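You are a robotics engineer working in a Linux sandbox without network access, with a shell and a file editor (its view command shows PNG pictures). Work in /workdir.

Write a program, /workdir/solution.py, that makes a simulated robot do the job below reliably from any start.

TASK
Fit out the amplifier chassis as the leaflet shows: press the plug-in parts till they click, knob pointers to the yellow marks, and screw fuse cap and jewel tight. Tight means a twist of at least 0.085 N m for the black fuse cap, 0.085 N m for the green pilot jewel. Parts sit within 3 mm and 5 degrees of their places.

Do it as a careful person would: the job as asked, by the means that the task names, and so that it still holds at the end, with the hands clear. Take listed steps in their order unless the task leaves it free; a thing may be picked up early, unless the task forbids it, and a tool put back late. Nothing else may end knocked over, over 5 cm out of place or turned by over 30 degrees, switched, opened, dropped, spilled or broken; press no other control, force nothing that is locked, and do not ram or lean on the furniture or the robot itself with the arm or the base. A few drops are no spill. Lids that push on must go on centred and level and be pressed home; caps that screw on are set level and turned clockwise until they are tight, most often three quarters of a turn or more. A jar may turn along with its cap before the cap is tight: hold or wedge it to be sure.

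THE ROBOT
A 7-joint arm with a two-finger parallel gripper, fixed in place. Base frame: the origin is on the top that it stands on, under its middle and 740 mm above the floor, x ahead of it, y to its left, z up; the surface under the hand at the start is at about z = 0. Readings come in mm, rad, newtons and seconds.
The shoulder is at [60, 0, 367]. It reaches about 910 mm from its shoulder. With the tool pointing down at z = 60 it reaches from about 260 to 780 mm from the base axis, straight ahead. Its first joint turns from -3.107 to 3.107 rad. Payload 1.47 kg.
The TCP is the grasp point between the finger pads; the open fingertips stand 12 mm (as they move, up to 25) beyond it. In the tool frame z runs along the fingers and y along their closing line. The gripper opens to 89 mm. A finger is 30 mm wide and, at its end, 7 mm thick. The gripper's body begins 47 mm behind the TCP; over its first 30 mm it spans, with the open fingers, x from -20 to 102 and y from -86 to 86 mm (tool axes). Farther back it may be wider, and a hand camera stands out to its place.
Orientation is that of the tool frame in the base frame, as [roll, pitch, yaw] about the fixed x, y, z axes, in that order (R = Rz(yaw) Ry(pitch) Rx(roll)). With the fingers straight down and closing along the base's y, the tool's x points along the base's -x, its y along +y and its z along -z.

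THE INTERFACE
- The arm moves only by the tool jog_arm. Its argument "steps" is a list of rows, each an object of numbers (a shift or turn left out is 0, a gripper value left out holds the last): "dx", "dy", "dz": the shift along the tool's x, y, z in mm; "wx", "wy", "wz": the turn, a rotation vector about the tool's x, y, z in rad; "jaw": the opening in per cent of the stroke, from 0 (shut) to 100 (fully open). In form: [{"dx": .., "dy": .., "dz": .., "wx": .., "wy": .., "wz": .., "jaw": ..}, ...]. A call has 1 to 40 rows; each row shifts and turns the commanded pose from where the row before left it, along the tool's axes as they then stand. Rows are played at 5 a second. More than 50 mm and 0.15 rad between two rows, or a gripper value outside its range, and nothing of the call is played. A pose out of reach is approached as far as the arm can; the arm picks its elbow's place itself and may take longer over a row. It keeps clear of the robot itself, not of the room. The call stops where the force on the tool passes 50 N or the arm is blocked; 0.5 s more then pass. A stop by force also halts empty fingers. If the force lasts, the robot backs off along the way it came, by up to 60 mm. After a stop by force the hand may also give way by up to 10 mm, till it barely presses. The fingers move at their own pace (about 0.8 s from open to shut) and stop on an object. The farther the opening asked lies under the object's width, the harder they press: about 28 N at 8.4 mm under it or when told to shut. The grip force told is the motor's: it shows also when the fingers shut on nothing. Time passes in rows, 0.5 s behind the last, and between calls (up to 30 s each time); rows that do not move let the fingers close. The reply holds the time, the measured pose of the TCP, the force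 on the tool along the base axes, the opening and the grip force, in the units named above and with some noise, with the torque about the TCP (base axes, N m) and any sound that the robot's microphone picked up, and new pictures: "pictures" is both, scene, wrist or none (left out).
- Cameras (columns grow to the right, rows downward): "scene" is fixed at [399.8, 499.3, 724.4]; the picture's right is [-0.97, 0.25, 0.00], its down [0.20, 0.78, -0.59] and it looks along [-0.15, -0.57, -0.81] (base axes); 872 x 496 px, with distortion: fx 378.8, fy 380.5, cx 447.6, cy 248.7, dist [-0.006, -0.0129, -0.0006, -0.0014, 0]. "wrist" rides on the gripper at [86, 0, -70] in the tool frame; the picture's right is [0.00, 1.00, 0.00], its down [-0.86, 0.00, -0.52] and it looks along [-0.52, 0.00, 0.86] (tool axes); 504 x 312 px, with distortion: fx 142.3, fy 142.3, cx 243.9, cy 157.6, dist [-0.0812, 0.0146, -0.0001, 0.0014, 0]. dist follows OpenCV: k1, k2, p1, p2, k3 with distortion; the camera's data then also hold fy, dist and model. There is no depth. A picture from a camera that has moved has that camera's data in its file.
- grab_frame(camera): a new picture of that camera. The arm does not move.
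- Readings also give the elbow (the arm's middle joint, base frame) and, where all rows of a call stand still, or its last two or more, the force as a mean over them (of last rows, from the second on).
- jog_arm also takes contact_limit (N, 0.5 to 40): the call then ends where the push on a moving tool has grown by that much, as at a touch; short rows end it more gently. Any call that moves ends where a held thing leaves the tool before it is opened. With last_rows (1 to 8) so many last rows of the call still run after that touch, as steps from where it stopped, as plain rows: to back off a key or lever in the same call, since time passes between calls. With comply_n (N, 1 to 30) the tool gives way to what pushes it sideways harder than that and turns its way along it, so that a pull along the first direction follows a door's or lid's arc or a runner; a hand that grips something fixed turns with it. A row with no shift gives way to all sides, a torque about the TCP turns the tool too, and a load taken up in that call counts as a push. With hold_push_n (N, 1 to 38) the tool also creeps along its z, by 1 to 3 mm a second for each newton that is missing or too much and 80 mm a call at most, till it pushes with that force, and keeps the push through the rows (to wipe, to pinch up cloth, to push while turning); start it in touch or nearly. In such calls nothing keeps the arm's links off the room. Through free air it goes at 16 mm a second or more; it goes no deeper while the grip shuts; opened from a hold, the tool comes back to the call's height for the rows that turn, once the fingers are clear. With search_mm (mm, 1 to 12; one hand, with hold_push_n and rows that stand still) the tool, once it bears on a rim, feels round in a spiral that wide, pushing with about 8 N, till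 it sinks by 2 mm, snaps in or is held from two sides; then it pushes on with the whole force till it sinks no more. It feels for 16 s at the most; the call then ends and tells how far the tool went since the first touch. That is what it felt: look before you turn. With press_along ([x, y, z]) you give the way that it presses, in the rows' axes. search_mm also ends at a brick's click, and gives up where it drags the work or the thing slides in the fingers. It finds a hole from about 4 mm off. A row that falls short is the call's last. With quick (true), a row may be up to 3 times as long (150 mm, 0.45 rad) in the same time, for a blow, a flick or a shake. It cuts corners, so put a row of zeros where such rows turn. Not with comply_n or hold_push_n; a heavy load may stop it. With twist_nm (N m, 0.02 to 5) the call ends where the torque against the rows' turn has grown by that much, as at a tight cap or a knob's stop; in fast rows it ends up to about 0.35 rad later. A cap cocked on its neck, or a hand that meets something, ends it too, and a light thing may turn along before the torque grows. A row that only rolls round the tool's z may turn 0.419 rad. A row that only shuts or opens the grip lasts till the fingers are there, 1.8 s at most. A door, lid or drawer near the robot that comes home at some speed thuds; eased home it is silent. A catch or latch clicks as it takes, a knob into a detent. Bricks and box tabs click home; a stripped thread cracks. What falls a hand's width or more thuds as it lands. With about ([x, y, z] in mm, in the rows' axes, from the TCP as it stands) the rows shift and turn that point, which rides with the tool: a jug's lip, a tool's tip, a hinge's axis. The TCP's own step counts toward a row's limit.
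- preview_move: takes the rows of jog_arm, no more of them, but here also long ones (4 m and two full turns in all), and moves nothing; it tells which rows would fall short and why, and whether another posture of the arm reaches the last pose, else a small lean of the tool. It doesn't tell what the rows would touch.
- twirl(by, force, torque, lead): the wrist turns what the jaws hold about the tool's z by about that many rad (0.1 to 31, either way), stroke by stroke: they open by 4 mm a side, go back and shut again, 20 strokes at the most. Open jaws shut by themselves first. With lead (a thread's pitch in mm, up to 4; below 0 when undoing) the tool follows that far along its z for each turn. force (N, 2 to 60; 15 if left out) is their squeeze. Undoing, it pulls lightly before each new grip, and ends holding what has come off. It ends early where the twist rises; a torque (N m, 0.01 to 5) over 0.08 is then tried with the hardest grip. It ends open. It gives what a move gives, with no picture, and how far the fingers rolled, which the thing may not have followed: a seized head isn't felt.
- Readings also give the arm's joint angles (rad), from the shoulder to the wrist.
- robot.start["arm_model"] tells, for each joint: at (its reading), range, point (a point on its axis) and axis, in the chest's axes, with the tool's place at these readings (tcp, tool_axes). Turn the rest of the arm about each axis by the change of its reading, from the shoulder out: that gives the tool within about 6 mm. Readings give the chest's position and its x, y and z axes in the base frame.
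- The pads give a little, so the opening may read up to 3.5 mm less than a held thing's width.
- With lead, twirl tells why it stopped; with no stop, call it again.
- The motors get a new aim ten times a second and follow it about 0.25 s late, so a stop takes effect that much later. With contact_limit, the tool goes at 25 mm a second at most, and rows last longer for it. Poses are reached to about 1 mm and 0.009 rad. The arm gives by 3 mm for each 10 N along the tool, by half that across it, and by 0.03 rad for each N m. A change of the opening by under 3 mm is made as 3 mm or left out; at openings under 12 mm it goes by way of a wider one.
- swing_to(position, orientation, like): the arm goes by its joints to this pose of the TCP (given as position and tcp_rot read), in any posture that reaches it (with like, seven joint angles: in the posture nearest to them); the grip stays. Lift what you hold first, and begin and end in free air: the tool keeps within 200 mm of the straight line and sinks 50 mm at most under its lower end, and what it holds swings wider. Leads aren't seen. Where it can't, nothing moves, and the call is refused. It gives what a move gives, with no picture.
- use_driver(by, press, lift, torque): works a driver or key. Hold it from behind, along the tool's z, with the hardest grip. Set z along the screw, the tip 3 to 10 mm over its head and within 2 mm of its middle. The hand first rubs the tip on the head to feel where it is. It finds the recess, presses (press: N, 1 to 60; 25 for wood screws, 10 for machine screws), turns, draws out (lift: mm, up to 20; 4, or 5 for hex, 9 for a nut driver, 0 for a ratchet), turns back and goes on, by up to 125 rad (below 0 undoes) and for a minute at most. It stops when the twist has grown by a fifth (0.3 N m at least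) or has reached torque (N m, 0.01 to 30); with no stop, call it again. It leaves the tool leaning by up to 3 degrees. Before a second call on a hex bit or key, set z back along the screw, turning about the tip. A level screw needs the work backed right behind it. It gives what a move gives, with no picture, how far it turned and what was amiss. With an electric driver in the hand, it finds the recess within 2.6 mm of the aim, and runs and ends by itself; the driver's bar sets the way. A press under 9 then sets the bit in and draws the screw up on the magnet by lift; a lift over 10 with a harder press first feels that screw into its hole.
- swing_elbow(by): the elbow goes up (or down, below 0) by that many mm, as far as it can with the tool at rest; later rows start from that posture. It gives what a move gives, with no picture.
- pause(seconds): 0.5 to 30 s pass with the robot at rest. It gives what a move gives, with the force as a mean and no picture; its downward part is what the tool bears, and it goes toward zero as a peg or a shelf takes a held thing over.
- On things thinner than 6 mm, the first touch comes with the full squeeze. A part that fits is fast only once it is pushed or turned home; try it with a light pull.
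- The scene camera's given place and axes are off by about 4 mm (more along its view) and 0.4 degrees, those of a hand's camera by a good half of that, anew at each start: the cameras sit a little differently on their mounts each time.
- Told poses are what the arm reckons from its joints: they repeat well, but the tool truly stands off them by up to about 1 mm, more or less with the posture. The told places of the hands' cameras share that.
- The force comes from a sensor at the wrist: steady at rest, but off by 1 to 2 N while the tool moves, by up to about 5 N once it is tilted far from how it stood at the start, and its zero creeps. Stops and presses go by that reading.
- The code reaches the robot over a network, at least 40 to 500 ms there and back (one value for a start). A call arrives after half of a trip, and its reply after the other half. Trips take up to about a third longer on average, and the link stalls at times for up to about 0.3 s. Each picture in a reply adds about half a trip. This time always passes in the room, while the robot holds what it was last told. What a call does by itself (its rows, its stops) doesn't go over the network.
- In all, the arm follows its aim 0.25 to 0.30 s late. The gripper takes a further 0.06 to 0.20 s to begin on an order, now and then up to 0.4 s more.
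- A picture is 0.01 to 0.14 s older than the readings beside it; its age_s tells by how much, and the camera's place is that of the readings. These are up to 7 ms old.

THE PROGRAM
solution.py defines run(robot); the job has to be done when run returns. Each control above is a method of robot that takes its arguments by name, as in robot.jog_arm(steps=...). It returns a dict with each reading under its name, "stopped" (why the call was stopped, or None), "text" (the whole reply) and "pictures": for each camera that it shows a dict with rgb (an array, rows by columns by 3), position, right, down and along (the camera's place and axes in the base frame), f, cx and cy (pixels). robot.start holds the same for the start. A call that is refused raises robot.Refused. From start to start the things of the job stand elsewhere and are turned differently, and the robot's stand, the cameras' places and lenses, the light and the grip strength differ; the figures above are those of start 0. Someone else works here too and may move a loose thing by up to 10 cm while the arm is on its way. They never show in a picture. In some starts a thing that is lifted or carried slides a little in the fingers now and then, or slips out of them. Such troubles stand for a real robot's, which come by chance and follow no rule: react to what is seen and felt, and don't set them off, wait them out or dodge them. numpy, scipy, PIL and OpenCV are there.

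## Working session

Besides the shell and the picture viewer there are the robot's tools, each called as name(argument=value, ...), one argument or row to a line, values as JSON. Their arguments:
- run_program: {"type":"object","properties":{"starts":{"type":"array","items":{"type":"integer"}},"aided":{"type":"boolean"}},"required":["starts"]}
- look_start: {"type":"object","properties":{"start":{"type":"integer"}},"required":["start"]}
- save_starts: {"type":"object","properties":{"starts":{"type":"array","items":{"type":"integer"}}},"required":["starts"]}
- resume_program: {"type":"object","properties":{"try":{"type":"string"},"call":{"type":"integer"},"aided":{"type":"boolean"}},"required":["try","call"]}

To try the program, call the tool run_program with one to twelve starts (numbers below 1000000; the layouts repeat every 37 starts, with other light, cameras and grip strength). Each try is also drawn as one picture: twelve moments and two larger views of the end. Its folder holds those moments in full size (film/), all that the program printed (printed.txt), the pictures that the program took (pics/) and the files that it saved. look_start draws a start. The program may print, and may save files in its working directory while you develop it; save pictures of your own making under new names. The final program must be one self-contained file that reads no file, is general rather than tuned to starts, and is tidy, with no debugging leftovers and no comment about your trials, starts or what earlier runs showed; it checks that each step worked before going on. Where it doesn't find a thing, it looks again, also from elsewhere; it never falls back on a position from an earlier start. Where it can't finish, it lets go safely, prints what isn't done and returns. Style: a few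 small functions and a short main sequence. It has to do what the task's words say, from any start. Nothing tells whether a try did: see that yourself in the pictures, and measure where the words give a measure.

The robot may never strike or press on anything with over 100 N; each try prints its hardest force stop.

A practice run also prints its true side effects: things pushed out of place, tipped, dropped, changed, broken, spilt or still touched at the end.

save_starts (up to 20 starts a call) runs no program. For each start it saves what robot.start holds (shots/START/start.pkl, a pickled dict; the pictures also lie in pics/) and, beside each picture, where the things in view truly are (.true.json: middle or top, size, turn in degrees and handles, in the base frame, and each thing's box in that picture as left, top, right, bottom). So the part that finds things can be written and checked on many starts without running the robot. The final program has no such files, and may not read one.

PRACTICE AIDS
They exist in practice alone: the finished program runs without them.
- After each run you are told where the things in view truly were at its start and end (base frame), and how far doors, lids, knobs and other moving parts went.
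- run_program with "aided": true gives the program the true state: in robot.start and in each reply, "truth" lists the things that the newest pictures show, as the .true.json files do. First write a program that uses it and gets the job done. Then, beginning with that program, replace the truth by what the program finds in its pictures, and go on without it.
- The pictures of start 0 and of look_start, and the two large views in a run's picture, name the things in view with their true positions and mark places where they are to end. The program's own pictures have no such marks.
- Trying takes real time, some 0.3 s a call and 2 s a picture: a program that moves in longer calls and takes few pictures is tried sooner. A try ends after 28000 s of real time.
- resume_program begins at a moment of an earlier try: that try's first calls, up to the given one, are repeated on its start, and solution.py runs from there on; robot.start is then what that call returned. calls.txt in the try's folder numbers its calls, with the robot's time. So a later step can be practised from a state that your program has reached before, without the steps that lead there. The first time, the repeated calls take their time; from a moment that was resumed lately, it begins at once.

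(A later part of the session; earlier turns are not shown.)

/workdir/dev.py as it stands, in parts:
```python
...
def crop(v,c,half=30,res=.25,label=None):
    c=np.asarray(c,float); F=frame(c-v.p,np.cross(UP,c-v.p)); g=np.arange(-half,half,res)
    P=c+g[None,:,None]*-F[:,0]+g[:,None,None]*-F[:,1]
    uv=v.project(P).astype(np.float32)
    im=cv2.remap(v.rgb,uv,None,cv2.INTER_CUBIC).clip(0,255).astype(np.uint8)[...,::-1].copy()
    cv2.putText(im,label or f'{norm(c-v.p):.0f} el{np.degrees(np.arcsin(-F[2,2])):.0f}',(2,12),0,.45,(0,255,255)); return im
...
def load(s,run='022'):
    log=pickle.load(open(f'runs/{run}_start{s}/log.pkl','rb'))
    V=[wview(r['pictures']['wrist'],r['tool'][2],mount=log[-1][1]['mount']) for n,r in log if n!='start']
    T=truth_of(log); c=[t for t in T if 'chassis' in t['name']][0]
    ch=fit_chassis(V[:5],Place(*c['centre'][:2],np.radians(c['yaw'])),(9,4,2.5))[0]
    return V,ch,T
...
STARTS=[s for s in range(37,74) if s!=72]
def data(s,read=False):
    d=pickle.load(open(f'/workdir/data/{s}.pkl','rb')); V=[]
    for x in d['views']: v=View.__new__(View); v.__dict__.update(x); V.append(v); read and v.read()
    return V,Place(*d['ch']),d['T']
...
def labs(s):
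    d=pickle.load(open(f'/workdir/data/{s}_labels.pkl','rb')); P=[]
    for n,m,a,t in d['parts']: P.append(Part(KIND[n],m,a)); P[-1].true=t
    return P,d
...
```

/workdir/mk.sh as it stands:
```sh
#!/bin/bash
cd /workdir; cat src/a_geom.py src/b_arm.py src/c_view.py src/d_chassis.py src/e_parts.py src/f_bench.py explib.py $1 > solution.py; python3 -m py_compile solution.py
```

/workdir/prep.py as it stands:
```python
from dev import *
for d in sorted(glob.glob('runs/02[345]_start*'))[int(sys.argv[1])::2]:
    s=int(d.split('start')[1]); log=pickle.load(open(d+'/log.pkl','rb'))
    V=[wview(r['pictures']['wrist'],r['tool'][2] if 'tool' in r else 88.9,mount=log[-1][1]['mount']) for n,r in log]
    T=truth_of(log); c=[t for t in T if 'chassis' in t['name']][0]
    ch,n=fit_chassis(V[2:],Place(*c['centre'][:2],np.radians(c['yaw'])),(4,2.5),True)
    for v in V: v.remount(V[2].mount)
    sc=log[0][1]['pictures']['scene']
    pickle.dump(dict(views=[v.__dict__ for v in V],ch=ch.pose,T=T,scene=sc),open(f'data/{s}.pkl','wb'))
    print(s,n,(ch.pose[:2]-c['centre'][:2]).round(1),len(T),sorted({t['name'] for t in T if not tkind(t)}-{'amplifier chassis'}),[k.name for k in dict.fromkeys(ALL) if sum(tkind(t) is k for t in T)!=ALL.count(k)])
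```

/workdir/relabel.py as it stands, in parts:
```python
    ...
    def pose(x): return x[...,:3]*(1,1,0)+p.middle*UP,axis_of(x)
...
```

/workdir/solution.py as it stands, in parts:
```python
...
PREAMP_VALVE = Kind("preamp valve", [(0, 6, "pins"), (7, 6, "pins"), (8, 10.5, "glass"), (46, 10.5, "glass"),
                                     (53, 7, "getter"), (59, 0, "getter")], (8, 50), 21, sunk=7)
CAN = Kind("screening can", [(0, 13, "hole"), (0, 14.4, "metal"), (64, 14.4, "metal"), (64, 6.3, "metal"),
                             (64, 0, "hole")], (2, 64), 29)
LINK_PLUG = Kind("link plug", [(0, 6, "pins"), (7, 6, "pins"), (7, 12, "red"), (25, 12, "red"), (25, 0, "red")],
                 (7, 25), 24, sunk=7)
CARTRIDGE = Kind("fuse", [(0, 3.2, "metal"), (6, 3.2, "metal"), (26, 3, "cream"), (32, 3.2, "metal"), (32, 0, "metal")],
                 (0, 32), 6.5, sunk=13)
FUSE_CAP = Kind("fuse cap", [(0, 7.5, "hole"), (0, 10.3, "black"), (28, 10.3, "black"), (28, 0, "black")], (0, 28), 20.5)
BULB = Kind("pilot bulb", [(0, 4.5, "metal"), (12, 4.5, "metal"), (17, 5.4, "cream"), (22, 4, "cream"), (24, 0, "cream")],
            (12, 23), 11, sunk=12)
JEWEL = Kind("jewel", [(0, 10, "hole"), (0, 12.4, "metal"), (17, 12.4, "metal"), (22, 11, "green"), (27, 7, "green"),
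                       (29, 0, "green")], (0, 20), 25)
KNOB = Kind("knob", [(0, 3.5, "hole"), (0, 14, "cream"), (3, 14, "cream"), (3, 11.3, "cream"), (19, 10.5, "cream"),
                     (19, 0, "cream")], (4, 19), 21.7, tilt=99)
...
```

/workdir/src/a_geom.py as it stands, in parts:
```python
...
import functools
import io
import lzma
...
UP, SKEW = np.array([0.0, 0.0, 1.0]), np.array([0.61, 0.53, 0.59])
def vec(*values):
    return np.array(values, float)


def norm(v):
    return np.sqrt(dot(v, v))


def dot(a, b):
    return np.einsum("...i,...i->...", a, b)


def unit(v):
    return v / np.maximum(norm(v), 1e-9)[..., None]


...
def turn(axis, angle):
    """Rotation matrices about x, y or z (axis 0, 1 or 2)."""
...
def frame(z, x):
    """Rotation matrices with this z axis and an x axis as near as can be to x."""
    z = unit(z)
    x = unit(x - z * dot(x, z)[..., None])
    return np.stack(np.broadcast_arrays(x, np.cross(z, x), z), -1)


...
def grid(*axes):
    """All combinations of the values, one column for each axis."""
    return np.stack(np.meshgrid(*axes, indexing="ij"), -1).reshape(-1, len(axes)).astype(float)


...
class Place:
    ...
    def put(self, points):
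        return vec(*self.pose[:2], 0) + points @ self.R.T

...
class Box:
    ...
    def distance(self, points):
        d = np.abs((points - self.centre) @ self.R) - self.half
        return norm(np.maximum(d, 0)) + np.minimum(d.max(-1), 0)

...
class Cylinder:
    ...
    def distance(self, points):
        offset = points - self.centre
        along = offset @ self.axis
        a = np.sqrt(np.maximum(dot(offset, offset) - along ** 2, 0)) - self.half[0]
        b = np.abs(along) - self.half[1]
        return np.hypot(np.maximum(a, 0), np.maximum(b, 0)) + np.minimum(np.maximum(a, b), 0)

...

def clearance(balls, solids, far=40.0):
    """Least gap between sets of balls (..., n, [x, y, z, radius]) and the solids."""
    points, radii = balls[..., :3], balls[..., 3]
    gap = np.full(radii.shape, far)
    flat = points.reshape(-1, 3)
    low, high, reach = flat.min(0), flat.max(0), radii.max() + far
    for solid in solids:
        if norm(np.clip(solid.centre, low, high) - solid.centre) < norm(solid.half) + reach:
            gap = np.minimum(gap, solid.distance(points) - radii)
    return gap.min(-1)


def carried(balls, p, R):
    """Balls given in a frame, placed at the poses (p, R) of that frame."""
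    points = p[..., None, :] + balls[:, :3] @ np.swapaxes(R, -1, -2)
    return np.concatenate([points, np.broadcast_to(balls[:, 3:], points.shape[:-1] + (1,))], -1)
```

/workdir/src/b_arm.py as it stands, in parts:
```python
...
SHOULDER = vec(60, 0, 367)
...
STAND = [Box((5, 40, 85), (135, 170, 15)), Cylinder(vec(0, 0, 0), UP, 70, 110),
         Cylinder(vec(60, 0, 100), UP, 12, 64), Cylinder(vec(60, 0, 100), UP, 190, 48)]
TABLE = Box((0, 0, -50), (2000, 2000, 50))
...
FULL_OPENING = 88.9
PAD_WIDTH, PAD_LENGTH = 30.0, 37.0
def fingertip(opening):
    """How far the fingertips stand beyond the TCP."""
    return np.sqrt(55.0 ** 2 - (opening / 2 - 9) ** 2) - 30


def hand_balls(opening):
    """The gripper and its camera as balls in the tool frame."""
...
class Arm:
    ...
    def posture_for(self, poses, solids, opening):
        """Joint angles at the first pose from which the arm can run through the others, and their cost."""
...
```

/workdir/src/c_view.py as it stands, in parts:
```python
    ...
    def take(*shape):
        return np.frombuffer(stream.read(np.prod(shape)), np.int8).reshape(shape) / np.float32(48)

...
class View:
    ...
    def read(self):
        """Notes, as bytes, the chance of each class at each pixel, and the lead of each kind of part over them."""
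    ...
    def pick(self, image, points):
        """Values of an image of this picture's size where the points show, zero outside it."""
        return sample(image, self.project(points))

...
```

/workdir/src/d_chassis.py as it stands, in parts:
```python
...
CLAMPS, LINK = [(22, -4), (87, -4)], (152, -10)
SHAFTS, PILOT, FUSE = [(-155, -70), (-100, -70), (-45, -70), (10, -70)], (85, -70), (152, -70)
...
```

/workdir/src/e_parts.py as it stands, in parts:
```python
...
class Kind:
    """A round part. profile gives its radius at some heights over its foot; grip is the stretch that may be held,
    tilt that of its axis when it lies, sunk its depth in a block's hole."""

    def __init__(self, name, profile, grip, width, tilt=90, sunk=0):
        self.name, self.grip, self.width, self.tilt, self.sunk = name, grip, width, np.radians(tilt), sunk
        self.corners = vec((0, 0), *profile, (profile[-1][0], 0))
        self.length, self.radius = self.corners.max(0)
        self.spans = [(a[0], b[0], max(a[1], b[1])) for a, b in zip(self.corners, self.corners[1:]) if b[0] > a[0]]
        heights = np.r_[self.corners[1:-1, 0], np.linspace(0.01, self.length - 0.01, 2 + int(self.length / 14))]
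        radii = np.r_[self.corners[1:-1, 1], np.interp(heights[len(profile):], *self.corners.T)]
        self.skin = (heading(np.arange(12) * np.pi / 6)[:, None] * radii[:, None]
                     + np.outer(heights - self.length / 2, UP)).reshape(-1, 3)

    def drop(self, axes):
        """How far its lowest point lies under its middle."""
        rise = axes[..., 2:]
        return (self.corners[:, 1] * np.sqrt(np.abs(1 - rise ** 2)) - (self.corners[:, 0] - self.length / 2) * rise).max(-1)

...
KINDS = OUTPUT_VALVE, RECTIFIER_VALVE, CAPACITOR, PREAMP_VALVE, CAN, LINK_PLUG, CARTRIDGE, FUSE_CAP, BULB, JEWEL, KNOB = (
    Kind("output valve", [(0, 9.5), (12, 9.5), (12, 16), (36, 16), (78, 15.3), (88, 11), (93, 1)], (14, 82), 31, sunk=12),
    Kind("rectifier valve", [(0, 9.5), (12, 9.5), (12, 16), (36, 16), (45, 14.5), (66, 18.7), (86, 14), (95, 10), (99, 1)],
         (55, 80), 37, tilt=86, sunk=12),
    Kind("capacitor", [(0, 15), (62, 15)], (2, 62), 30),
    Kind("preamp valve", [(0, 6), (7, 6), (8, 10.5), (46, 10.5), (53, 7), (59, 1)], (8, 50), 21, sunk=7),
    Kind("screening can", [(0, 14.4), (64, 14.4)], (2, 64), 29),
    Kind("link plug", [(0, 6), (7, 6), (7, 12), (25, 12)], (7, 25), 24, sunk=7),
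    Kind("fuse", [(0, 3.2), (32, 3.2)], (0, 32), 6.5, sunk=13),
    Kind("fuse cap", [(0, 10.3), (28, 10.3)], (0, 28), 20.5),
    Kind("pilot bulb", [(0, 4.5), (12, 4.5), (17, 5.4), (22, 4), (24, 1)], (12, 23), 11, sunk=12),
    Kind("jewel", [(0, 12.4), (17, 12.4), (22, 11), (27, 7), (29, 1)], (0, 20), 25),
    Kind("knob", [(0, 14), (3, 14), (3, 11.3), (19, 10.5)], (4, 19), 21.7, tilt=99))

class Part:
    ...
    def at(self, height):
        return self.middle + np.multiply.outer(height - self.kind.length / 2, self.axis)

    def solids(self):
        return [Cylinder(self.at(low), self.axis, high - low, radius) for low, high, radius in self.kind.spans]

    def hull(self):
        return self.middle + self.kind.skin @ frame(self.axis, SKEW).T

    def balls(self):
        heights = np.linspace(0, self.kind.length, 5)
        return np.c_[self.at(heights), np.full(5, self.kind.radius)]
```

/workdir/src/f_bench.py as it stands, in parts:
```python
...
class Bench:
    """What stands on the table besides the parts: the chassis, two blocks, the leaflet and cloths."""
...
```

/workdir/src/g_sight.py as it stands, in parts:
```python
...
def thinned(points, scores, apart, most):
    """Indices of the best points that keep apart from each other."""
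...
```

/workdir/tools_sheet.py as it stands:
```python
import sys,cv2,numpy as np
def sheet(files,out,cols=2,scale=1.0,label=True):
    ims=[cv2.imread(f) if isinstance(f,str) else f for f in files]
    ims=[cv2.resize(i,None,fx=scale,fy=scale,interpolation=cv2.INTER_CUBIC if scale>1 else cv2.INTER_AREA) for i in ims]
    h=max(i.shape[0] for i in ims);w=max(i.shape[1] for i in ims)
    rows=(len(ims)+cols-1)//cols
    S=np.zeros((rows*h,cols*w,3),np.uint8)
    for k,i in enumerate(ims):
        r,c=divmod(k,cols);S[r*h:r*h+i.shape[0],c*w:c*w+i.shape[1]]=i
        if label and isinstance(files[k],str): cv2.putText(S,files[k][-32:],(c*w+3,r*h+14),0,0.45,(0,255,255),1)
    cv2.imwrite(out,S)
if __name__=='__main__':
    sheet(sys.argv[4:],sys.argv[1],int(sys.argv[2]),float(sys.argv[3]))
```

```bash
cd /workdir; export OMP_NUM_THREADS=1 OPENBLAS_NUM_THREADS=1; python3 - <<'E'
s=open('src/e_parts.py').read()
a,b=s.index('    """A round part.'),s.index('        self.corners =')
s=s[:a]+'''    """A round part. profile gives its radius at some heights over its foot; grip is the height down to which the
    fingers reach when it is fitted, tilt that of its axis when it lies, sunk its depth in a block's hole."""

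    def __init__(self, name, profile, grip, tilt=90, sunk=0):
        self.name, self.grip, self.tilt, self.sunk = name, grip, np.radians(tilt), sunk
'''+s[b:]
for x,y in (("(14, 82), 31,","55,"),("(55, 80), 37,","54,"),("(2, 62), 30)","38)"),("(8, 50), 21,","24,"),("(2, 64), 29)","40)"),("(7, 25), 24,","11,"),("(0, 32), 6.5,","21.5,"),("(0, 28), 20.5)","10)"),("(12, 23), 11,","14,"),("(0, 20), 25)","6)"),("(4, 19), 21.7,","6,")):
    assert x in s,x; s=s.replace(x,y)
s=s.replace('''    def balls(self):
        heights = np.linspace(0, self.kind.length, 5)
        return np.c_[self.at(heights), np.full(5, self.kind.radius)]
''','''    def balls(self):
        radius = min(self.kind.radius, self.kind.length / 2)
        return np.c_[self.at(np.linspace(radius, self.kind.length - radius, 5)), np.full(5, self.kind.radius)]
''')
open('src/e_parts.py','w').write(s)
s=open('src/a_geom.py').read()
a,b=s.index('def clearance('),s.index('def carried(')
s=s[:a]+'''def clearance(balls, solids, far=40.0):
    """Least gap between sets of balls (..., n, [x, y, z, radius]) and the solids."""
    points, radii = balls[..., :3].reshape(-1, *balls.shape[-2:-1], 3), balls[..., 3].reshape(-1, balls.shape[-2])
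    gap = np.full(radii.shape[0], float(far))
    low, high, reach = points.min(0, initial=1e4), points.max(0, initial=-1e4), radii.max(0, initial=0) + far
    for solid in solids:
        near = norm(np.clip(solid.centre, low, high) - solid.centre) < norm(solid.half) + reach
        if near.any():
            gap = np.minimum(gap, (solid.distance(points[:, near]) - radii[:, near]).min(-1))
    return gap.reshape(balls.shape[:-2])


'''+s[b:]
open('src/a_geom.py','w').write(s)
E
cat > src/h_plan.py <<'E'

# ---------------------------------------------------------------- choosing holds

TRANSIT, BACK = 160.0, 30.0
ROLLS = np.arange(24) * np.pi / 12


class Hold:
    """Poses of the tool in the frame of a part whose foot is at the origin and whose axis is z.
    width is what the jaws will find, opening theirs on the way in, and risk tells how poor each hold is."""

    def __init__(self, kind, opening, p, R, width, risk):
        self.kind, self.opening, self.p, self.R, self.width, self.risk = kind, opening, p, R, width, risk

    def __getitem__(self, index):
        return Hold(self.kind, self.opening, self.p[index], self.R[index], self.width[index], self.risk[index])

    def on(self, foot, axes):
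        """The tool's poses for a part with this foot and these axes."""
        return foot + dot(axes, self.p[..., None, :]), axes @ self.R

    def gap(self, p, R, solids):
        """Clearance of the hand at these poses, on its way in along the fingers and on its way straight up."""
        balls, gap = hand_balls(self.opening), np.full(len(p), 12.0)
        reach = fingertip(np.min(self.width)) - fingertip(self.opening)
        for retreat, rise in ((-reach, 0), (12, 0), (BACK, 0), (BACK, 30), (BACK, 70), (0, 20), (0, 50)):
            live = gap > 0
            poses = p[live] - retreat * R[live, :, 2] + rise * UP, R[live]
            gap[live] = np.minimum(gap[live], clearance(carried(balls, *poses), solids, 12))
        return gap


def holds_across(kind, tips, R, margin):
    """Holds that close across the part's axis, with the fingertips at the points tips."""
    heights = np.arange(0.25, kind.length, 0.5)
    radii = np.interp(heights, *kind.corners.T)
    points = np.outer(heights, UP) + vec(0, 0.55, -0.55)[:, None, None] * np.outer(radii, (1, 0, 0))
    x, _, z = np.moveaxis((points - tips[:, None, None]) @ R[:, None], -1, 0)
    inset = np.minimum(PAD_WIDTH / 2 - np.abs(x), np.minimum(-z, z + PAD_LENGTH))
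    widest = ((inset > -2) * radii * vec(1, 0.83, 0.83)[:, None]).max((1, 2))
    touch = (inset[:, 0] > 1.5) & (radii > widest[:, None] - 0.9)
    risk = 12 / (touch.sum(1) + 4) + 0.25 * np.maximum(8 - (inset[:, 0] * touch).max(1), 0)
    risk += 0.015 * np.abs(touch @ (heights - kind.length / 2)) / np.maximum(touch.sum(1), 1)
    holds = Hold(kind, 2 * kind.radius + margin, tips - fingertip(2 * widest)[:, None] * R[:, :, 2], R, 2 * widest, risk)
    return holds[touch.any(1) & (widest > 0.72 * kind.radius)]


def top_hold(kind, margin):
    """The hold from straight above in which a part is fitted."""
    return holds_across(kind, kind.grip * UP[None], frame(-UP[None], vec(1, 0, 0)), margin)


@functools.cache
def moving_holds(kind, tilt):
    """Sets of holds, across the part and from end to end, in which it can be put down at this tilt."""
    lean, flip, x, height = grid(np.radians([0, 15, 30, 37, 45, 53, 60, 75, 90, 105, 120, 135, 150]), [1, -1],
                                 np.arange(-15, 10, 2.5), np.linspace(-4, kind.length + 4, 15)).T
    z = -np.stack([np.sin(lean), 0 * lean, np.cos(lean)], -1)
    R = frame(z, flip[:, None] * np.cross(vec(0, 1, 0), z))
    sets = [holds_across(kind, np.c_[x, 0 * x, height], R, margin) for margin in (12, 6)]
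    flip, shift, depth = grid([1, -1], np.arange(-9, 10, 1.5), np.arange(4, kind.radius, 1.5)).T
    p = np.c_[fingertip(kind.length) - depth, shift, 0 * depth + kind.length / 2]
    risk = 1 + 0.25 * np.maximum(8 - np.minimum(depth, PAD_WIDTH / 2 - np.abs(shift)), 0)
    R = frame(vec(-1, 0, 0), np.outer(flip, (0, 1, 0)))
    sets += [Hold(kind, kind.length + margin, p, R, 0 * depth + kind.length, risk) for margin in (14, 7)
             if tilt and len(p) and kind.length + margin < FULL_OPENING]
    axes, own = turn(1, -tilt), Part(kind, UP * kind.length / 2).solids()
    for hold, narrow in zip(sets, (0, 0.8, 0, 0.8)):
        p, R = hold.on(UP * kind.drop(axes[:, 2]) - axes[:, 2] * kind.length / 2, axes)
        hold.risk = hold.risk + narrow + strain(R, clearance(carried(hand_balls(hold.opening), p, R), [TABLE]) + 1.5) / 2
        hold.risk[clearance(carried(hand_balls(hold.opening), hold.p, hold.R), own) < 2] = np.inf
    return [hold[hold.risk < 5] for hold in sets if (hold.risk < 5).any()]


def strain(R, gap):
    """How risky a pose of the hand is, by its tilt and its clearance."""
    return np.where((gap > 1.2) & (R[..., 2, 2] < -0.33), 1.5 * (1 + R[..., 2, 2]) ** 2 + 4 / (np.maximum(gap, 0) + 0.5), np.inf)


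def approach(p, R):
    """The poses by which the hand comes to a pose: high above, then behind it."""
    back = p - BACK * R[:, 2]
    lowest = carried(hand_balls(30), back, R) @ vec(0, 0, 1, -1)
    return [(back + UP * max(TRANSIT - lowest.min(), 20), R), (back, R), (p, R)]


def pickups(arm, part, sets, solids):
    """Yields ways to take a part where it is, the safest first: risk, hold and the tool's pose."""
    axes, found = frame(part.axis, UP + SKEW / 1000) @ turn(2, ROLLS), []
    for holds in sets:
        p, R = holds.on(part.at(0), axes[:, None])
        rolls, index = np.nonzero((R[..., 2, 2] < -0.33) & (np.abs(R[..., 2, 1]) < 0.75))
        p, R = p[rolls, index], R[rolls, index]
        risk = holds.risk[index] + strain(R, holds.gap(p, R, solids + [TABLE])) + 2 * R[:, 2, 1] ** 2
        found += [(risk[i], holds[index[i]], p[i], R[i]) for i in thinned(R.reshape(-1, 9), -risk, 0.15, 40) if risk[i] < 9]
    for risk, hold, p, R in sorted(found, key=lambda way: way[0]):
        if arm.posture_for(approach(p, R), solids, hold.opening)[0] is not None:
            yield risk, hold, p, R


def placement(arm, hold, axes, feet, solids):
    """Of some poses of a held part, the index of the best that the hand can give it, or None."""
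    p, R = hold.on(feet, axes)
    risk = strain(R, hold.gap(p, R, solids + [TABLE]))
    for i in np.flatnonzero(risk < risk.min() + 1.5):
        risk[i] += arm.posture_for(approach(p[i], R[i]), solids, hold.opening)[1] / 3 - 100
    return risk.argmin() if risk.min() < 0 else None


def set_downs(arm, hold, tilt, spots, solids):
    """Yields, for each spot where it can be done, the part as it is put down at this tilt, and the tool's pose."""
    axes = turn(2, ROLLS[::2]) @ turn(1, -tilt)
    for spot in spots:
        middle = spot + UP * hold.kind.drop(axes[0, :, 2])
        feet = middle - axes[..., 2] * hold.kind.length / 2
        if (i := placement(arm, hold, axes, feet, solids)) is not None:
            yield Part(hold.kind, middle, axes[i, :, 2]), *hold.on(feet[i], axes[i])


def plan_move(arm, part, tilt, spots, solids):
    """The safest way to put a part down at a free spot, upright or so that it can be stood up next.
    Gives the risk, the hold, the tool's poses for taking and for putting down, and the part as it will be."""
    for risk, hold, *take in itertools.islice(pickups(arm, part, moving_holds(part.kind, tilt), solids), 6):
        for goal, *put in itertools.islice(set_downs(arm, hold, tilt, spots, solids), 3):
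            sequel = plan_move(arm, goal, 0, spots, solids)[0] if tilt else 0
            if sequel < np.inf:
                return max(risk, sequel), hold, take, put, goal
    return (np.inf,)
E
sed -i 's/^import io$/import io\nimport itertools/' src/a_geom.py
cat >> src/f_bench.py <<'E'

    def free_spots(self, near, solids):
        """Places on the table with room for a part and the hand, the best first."""
        spots = self.chassis.put(grid(np.arange(-500, 501, 20), np.arange(-190, 171, 20), [0]))
        room = clearance(np.c_[spots + 10 * UP, np.zeros(len(spots))][:, None], solids + STAND, 90)
        merit = room - 0.04 * norm(spots - near) - 0.2 * np.abs(norm(spots - SHOULDER * (1, 1, 0)) - 480)
        return spots[room > 52][thinned(spots[room > 52], merit[room > 52], 50, 8)]
E
cat > pl1.py <<'E'
from dev import *
class R0: start=pickle.load(open(sorted(glob.glob('shots/*/start.pkl'))[0],'rb'))
arm=Arm(R0)
def world(s):
    f=f'data/{s}_bench.pk'
    if not os.path.exists(f):
        V,ch,T=data(s); V=V[1:2]+[v for v in V[2:] if abs(v.p[2]-245)<=26]
        for v in V: v.read()
        pickle.dump(Bench(V,ch),open(f,'wb'))
    return pickle.load(open(f,'rb')),labs(s)[0]
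def desc(h,R): return ('end' if h.width>2*h.kind.radius+1 or abs(h.R[2,1])>.9 else f'l{np.degrees(np.arccos(-h.R[2,2])):.0f}')+f'm{h.opening-(h.kind.length if abs(h.R[2,1])>.9 else 2*h.kind.radius):.0f}t{np.degrees(np.arccos(-R[2,2])):.0f}'
if __name__=='__main__':
  for s in (STARTS[int(sys.argv[1])::2] if len(sys.argv)==2 else map(int,sys.argv[2:])):
    b,P=world(s); out=[]; t0=time.time()
    for k in KINDS:
        for p in sorted([p for p in P if p.kind is k],key=lambda p:-p.axis[2]):
            P.remove(p); solids=b.solids+b.sockets+[c for x in P for c in x.solids()]; near=solids+STAND
            if p.axis[2]>.98:
                p.axis=UP; w=next(pickups(arm,p,[top_hold(k,12),top_hold(k,7)],near),None)
                if w and w[0]<3.5: continue
                out.append(f'TOP{k.name[:4]} {w and round(w[0],1)}')
                if w: continue
            spots=b.free_spots(p.middle,solids); a=plan_move(arm,p,0,spots,near); c=plan_move(arm,p,k.tilt,spots,near) if a[0]>3 else (np.inf,)
            if min(a[0],c[0])>2.6 or a[0]>3: out.append(f'{k.name[:6]}{np.degrees(np.arccos(p.axis[2])):.0f}:'+'/'.join(f'{x[0]:.1f}'+(desc(x[1],x[2][1]) if x[0]<99 else '') for x in (a,c)))
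    print(s,f'{time.time()-t0:.0f}s',*out,flush=True)
E
python3 - <<'E'
from dev import *
for k in KINDS:
    t=time.time(); h=top_hold(k,12); print(k.name,h.width,h.risk,[(len(x.p),x.risk.min().round(1)) for x in moving_holds(k,0)],[(len(x.p),x.risk.min().round(1)) for x in moving_holds(k,k.tilt)],round(time.time()-t,1))
E
python3 pl1.py x 37 39 41
```

```text
output valve [31.43] [0.56] [(1162, np.float64(0.2)), (1147, np.float64(1.0))] [(1377, np.float64(0.4)), (1319, np.float64(1.2))] 0.8
rectifier valve [37.3] [0.82] [(819, np.float64(0.7)), (724, np.float64(1.5))] [(1282, np.float64(0.7)), (1103, np.float64(1.5))] 0.8
capacitor [30.] [0.54] [(1387, np.float64(0.3)), (1363, np.float64(1.1))] [(1509, np.float64(0.5)), (1417, np.float64(1.3)), (208, np.float64(1.2)), (208, np.float64(2.0))] 0.4
preamp valve [21.] [0.35] [(1053, np.float64(0.3)), (1036, np.float64(1.1))] [(814, np.float64(0.7)), (796, np.float64(1.5)), (130, np.float64(1.3)), (130, np.float64(2.2))] 0.6
screening can [28.8] [0.56] [(1392, np.float64(0.3)), (1385, np.float64(1.1))] [(1425, np.float64(0.5)), (1391, np.float64(1.3)), (182, np.float64(1.2)), (182, np.float64(2.0))] 0.4
link plug [24.] [0.51] [(917, np.float64(0.6)), (902, np.float64(1.4))] [(949, np.float64(0.8)), (904, np.float64(1.6)), (156, np.float64(1.3)), (156, np.float64(2.1))] 0.4
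fuse [6.4] [0.72] [(1014, np.float64(0.5)), (1003, np.float64(1.3))] [(122, np.float64(2.4)), (88, np.float64(3.2))] 0.3
fuse cap [20.6] [0.41] [(965, np.float64(0.6)), (932, np.float64(1.4))] [(866, np.float64(0.7)), (769, np.float64(1.5)), (130, np.float64(1.4)), (130, np.float64(2.3))] 0.3
pilot bulb [10.71] [1.38] [(688, np.float64(0.7)), (668, np.float64(1.5))] [(264, np.float64(1.9)), (256, np.float64(2.7)), (26, np.float64(2.5)), (26, np.float64(3.3))] 0.4
jewel [24.8] [0.43] [(610, np.float64(0.7)), (574, np.float64(1.5))] [(991, np.float64(0.7)), (886, np.float64(1.5)), (156, np.float64(1.3)), (156, np.float64(2.1))] 0.4
knob [22.48] [0.5] [(623, np.float64(0.7)), (569, np.float64(1.5))] [(765, np.float64(1.0)), (694, np.float64(1.9)), (130, np.float64(1.5)), (130, np.float64(2.3))] 0.3
37 16s preamp90:inf/3.9l75m12t21 screen90:inf/1.8l105m12t15 screen91:2.8l60m12t42/inf TOPfuse None fuse c91:2.9l60m12t31/inf knob99:4.7l37m6t62/4.3l105m12t6 knob180:inf/inf
39 11s preamp90:inf/2.4l90m12t0 preamp90:inf/inf screen122:inf/1.6l120m12t2 fuse c90:3.1l60m12t30/2.9l90m12t15
41 20s preamp90:inf/2.4endm14t0 preamp90:inf/inf screen90:inf/1.8l135m12t45 TOPfuse None fuse c180:inf/inf TOPpilo None pilot 0:3.4l15m12t15/inf knob99:4.3l45m12t54/4.3l105m12t6
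```

```bash
cd /workdir; export OMP_NUM_THREADS=1 OPENBLAS_NUM_THREADS=1; cat > pl2.py <<'E'
from pl1 import *
ims=[]
for a in sys.argv[1:]:
    s,i=map(int,a.split('.')); V,ch,T=data(s); P,d=labs(s); p=P[i]
    W=[v for v in V if v.pick(v.clear,p.hull()).min()>0]; v=max(W,key=lambda v:unit(v.p-p.middle)[2]**2*unit(p.middle-v.p)@v.R[:,2]/norm(v.p-p.middle)**.5)
    im=crop(v,p.middle,100,.7,label=f'{a} {p.kind.name} {ch.take(p.middle).round()}'); ims.append(im); print(a,p.middle.round(),p.axis@ch.R)
tile(ims,'v/a.png',5)
E
python3 - <<'E'
from dev import *
for s in (37,39,41):
    P,d=labs(s); print(s,[(i,p.kind.name[:6],int(np.degrees(np.arccos(p.axis[2])))) for i,p in enumerate(P) if p.axis[2]<.9 or p.kind in(CARTRIDGE,BULB)])
E
python3 pl1.py 0 > /tmp/p0 & python3 pl1.py 1 > /tmp/p1; wait; cat /tmp/p0 /tmp/p1 | sort -n | python3 -c "
import sys,re
for l in sys.stdin:
    w=re.findall(r'TOP\w+ None|[a-z ]+\d+:inf/inf|[a-z ]+\d+:inf/[3-9]\S+',l); print(*l.split()[:2],*w)"
```

```text
37 [(4, 'rectif', 86), (5, 'preamp', 90), (6, 'screen', 90), (8, 'screen', 90), (10, 'screen', 91), (13, 'knob', 180), (14, 'knob', 99), (15, 'fuse', 0), (17, 'pilot ', 0), (19, 'fuse c', 90)]
39 [(2, 'fuse', 0), (5, 'rectif', 86), (6, 'preamp', 90), (7, 'screen', 89), (9, 'screen', 90), (10, 'screen', 122), (15, 'preamp', 90), (17, 'pilot ', 0), (19, 'fuse c', 90)]
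41 [(2, 'fuse', 0), (3, 'output', 90), (6, 'preamp', 90), (7, 'screen', 90), (8, 'preamp', 90), (16, 'pilot ', 0), (18, 'knob', 99), (19, 'fuse c', 180)]
37 24s s preamp90:inf/3.9l75m12t21 TOPfuse None  knob180:inf/inf
38 12s
39 21s  preamp90:inf/inf
40 9s
41 36s  preamp90:inf/inf TOPfuse None  fuse c180:inf/inf TOPpilo None
42 28s  preamp90:inf/inf inf knob99:inf/4.3l105m12t6
43 11s
44 35s TOPfuse None TOPpilo None inf knob99:inf/4.3l105m12t6
45 13s s preamp90:inf/4.8endm14t0
46 18s  screen90:inf/inf
47 14s inf knob99:inf/4.3l105m12t6
48 32s s preamp90:inf/3.3endm14t0 TOPfuse None
49 21s inf knob180:inf/inf
50 15s inf knob180:inf/inf
51 28s  preamp90:inf/inf TOPknob None
52 24s
53 45s s preamp90:inf/inf TOPknob None
54 12s s preamp90:inf/inf inf knob180:inf/inf
55 20s inf knob99:inf/inf
56 10s  preamp90:inf/3.4endm14t0
57 13s s screen90:inf/3.0l90m12t15
58 34s  screen90:inf/3.2l105m12t21 TOPfuse None  knob99:inf/4.3l105m12t6
59 53s TOPfuse None
60 18s  preamp90:inf/inf
61 14s TOPfuse None
62 9s s preamp90:inf/inf
63 22s inf knob99:inf/inf  knob180:inf/inf
64 17s  preamp90:inf/inf inf knob180:inf/inf
65 25s TOPfuse None
66 8s
67 23s  preamp90:inf/inf TOPknob None
68 31s s preamp90:inf/inf TOPfuse None TOPpilo None  knob180:inf/inf
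69 8s
70 34s TOPfuse None  knob99:inf/4.3l105m12t6
71 11s  preamp90:inf/inf
73 13s
```

```bash
cd /workdir; export OMP_NUM_THREADS=1 OPENBLAS_NUM_THREADS=1; python3 - <<'E' > /tmp/ids
from pl1 import *
o=[]
for s,k in ((37,CARTRIDGE),(41,CARTRIDGE),(68,CARTRIDGE),(61,CARTRIDGE),(46,CAN),(55,KNOB),(63,KNOB),(51,KNOB),(53,KNOB),(39,PREAMP_VALVE),(41,PREAMP_VALVE),(42,PREAMP_VALVE),(51,PREAMP_VALVE),(53,PREAMP_VALVE),(54,PREAMP_VALVE),(60,PREAMP_VALVE),(62,PREAMP_VALVE),(64,PREAMP_VALVE),(67,PREAMP_VALVE),(68,PREAMP_VALVE)):
    b,P=world(s); c=[p for p in P if p.kind is k and (k in(CARTRIDGE,) or p.axis[2]<.9 or s in(51,53) and k is KNOB)]
    p=min(c,key=lambda p:clearance(p.balls(),b.body+STAND+[y for x in P if x is not p for y in x.solids()],90)); o.append(f'{s}.{P.index(p)}')
print(*o)
E
python3 pl2.py $(cat /tmp/ids)
```

```text
37.15 [ 158. -120.   21.] [0. 0. 1.]
41.2 [197.  27.  21.] [0. 0. 1.]
68.15 [197.  27.  21.] [0. 0. 1.]
61.2 [ 147. -123.   21.] [0. 0. 1.]
46.8 [334. 386.  14.] [-0.04 -1.    0.  ]
55.12 [185. 293.  12.] [ 0.99 -0.04 -0.16]
63.12 [167. 387.  12.] [ 0.82 -0.56 -0.16]
51.15 [443. 233.  10.] [0. 0. 1.]
53.13 [257. 433.  28.] [0. 0. 1.]
39.15 [496.  52.  11.] [-0.01 -1.    0.  ]
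41.8 [331. 487.  11.] [0.31 0.95 0.  ]
42.10 [346. 394.  11.] [0.22 0.98 0.  ]
51.10 [520.  98.  10.] [0.41 0.91 0.  ]
53.10 [342. 386.  11.] [-0.33 -0.94  0.  ]
54.9 [318. 386.  10.] [0.43 0.9  0.  ]
60.7 [335. 386.  11.] [-0.35 -0.94  0.  ]
62.6 [432. 496.  10.] [ 0.95 -0.3   0.  ]
64.9 [307. 388.  11.] [ 0.46 -0.89  0.  ]
67.15 [513.  36.  11.] [-0.22 -0.98  0.  ]
68.5 [455. 621.  11.] [-0.1 -1.   0. ]
```

View /workdir/v/a.png

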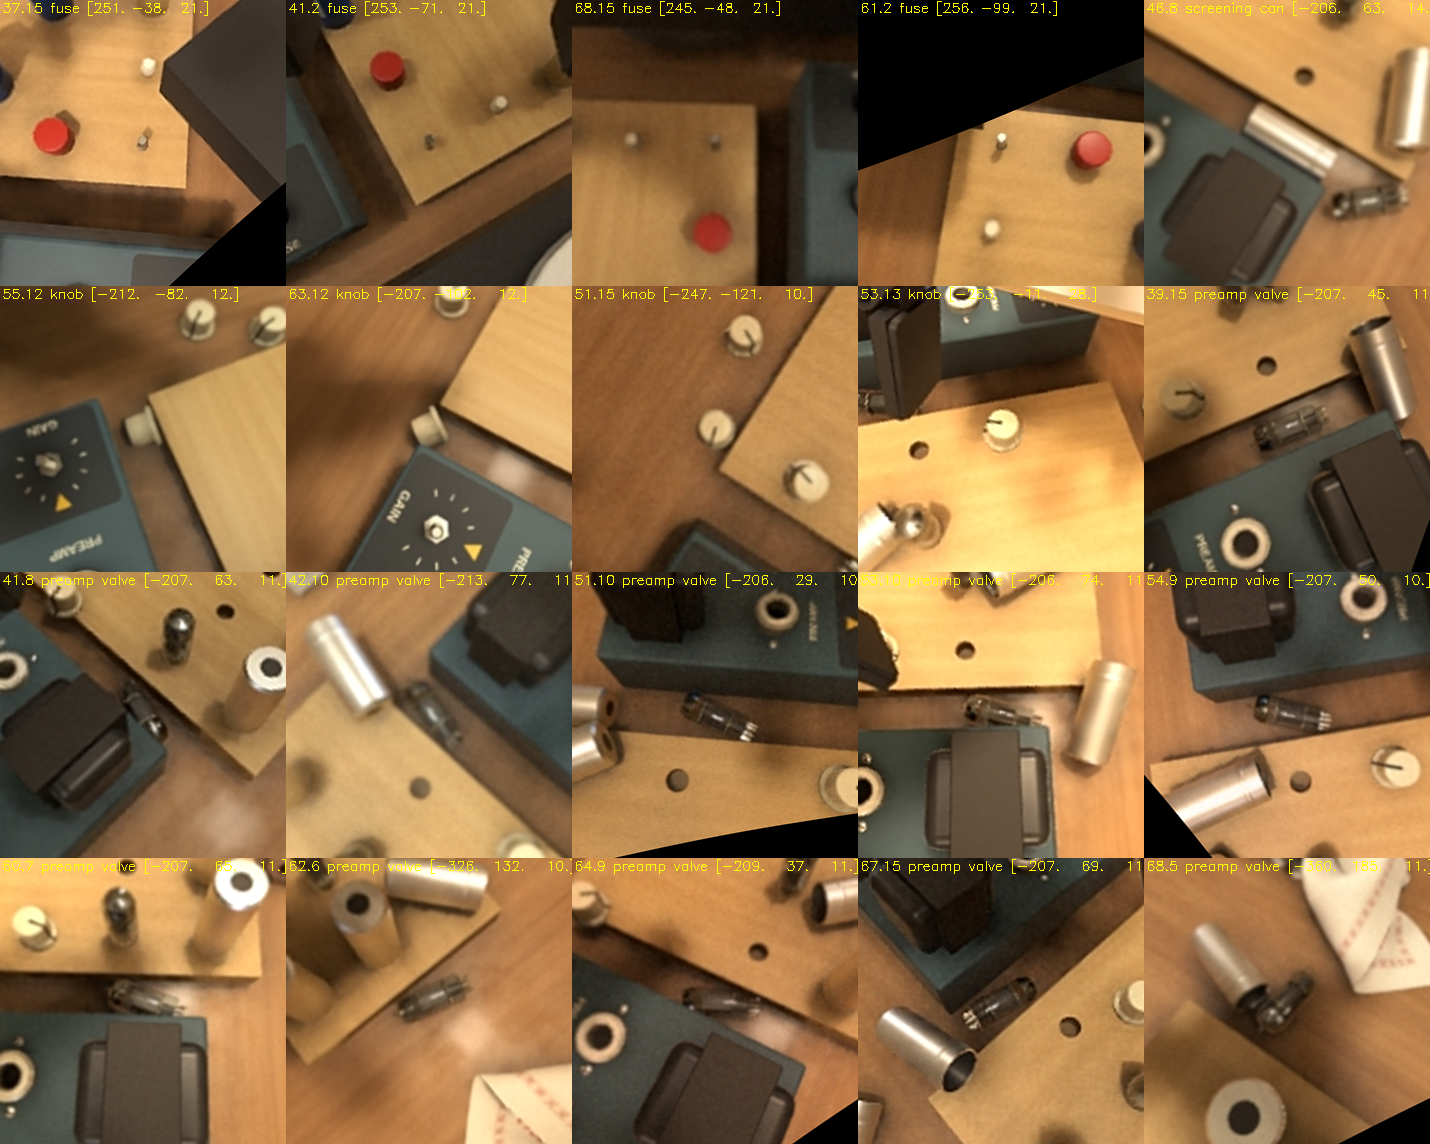

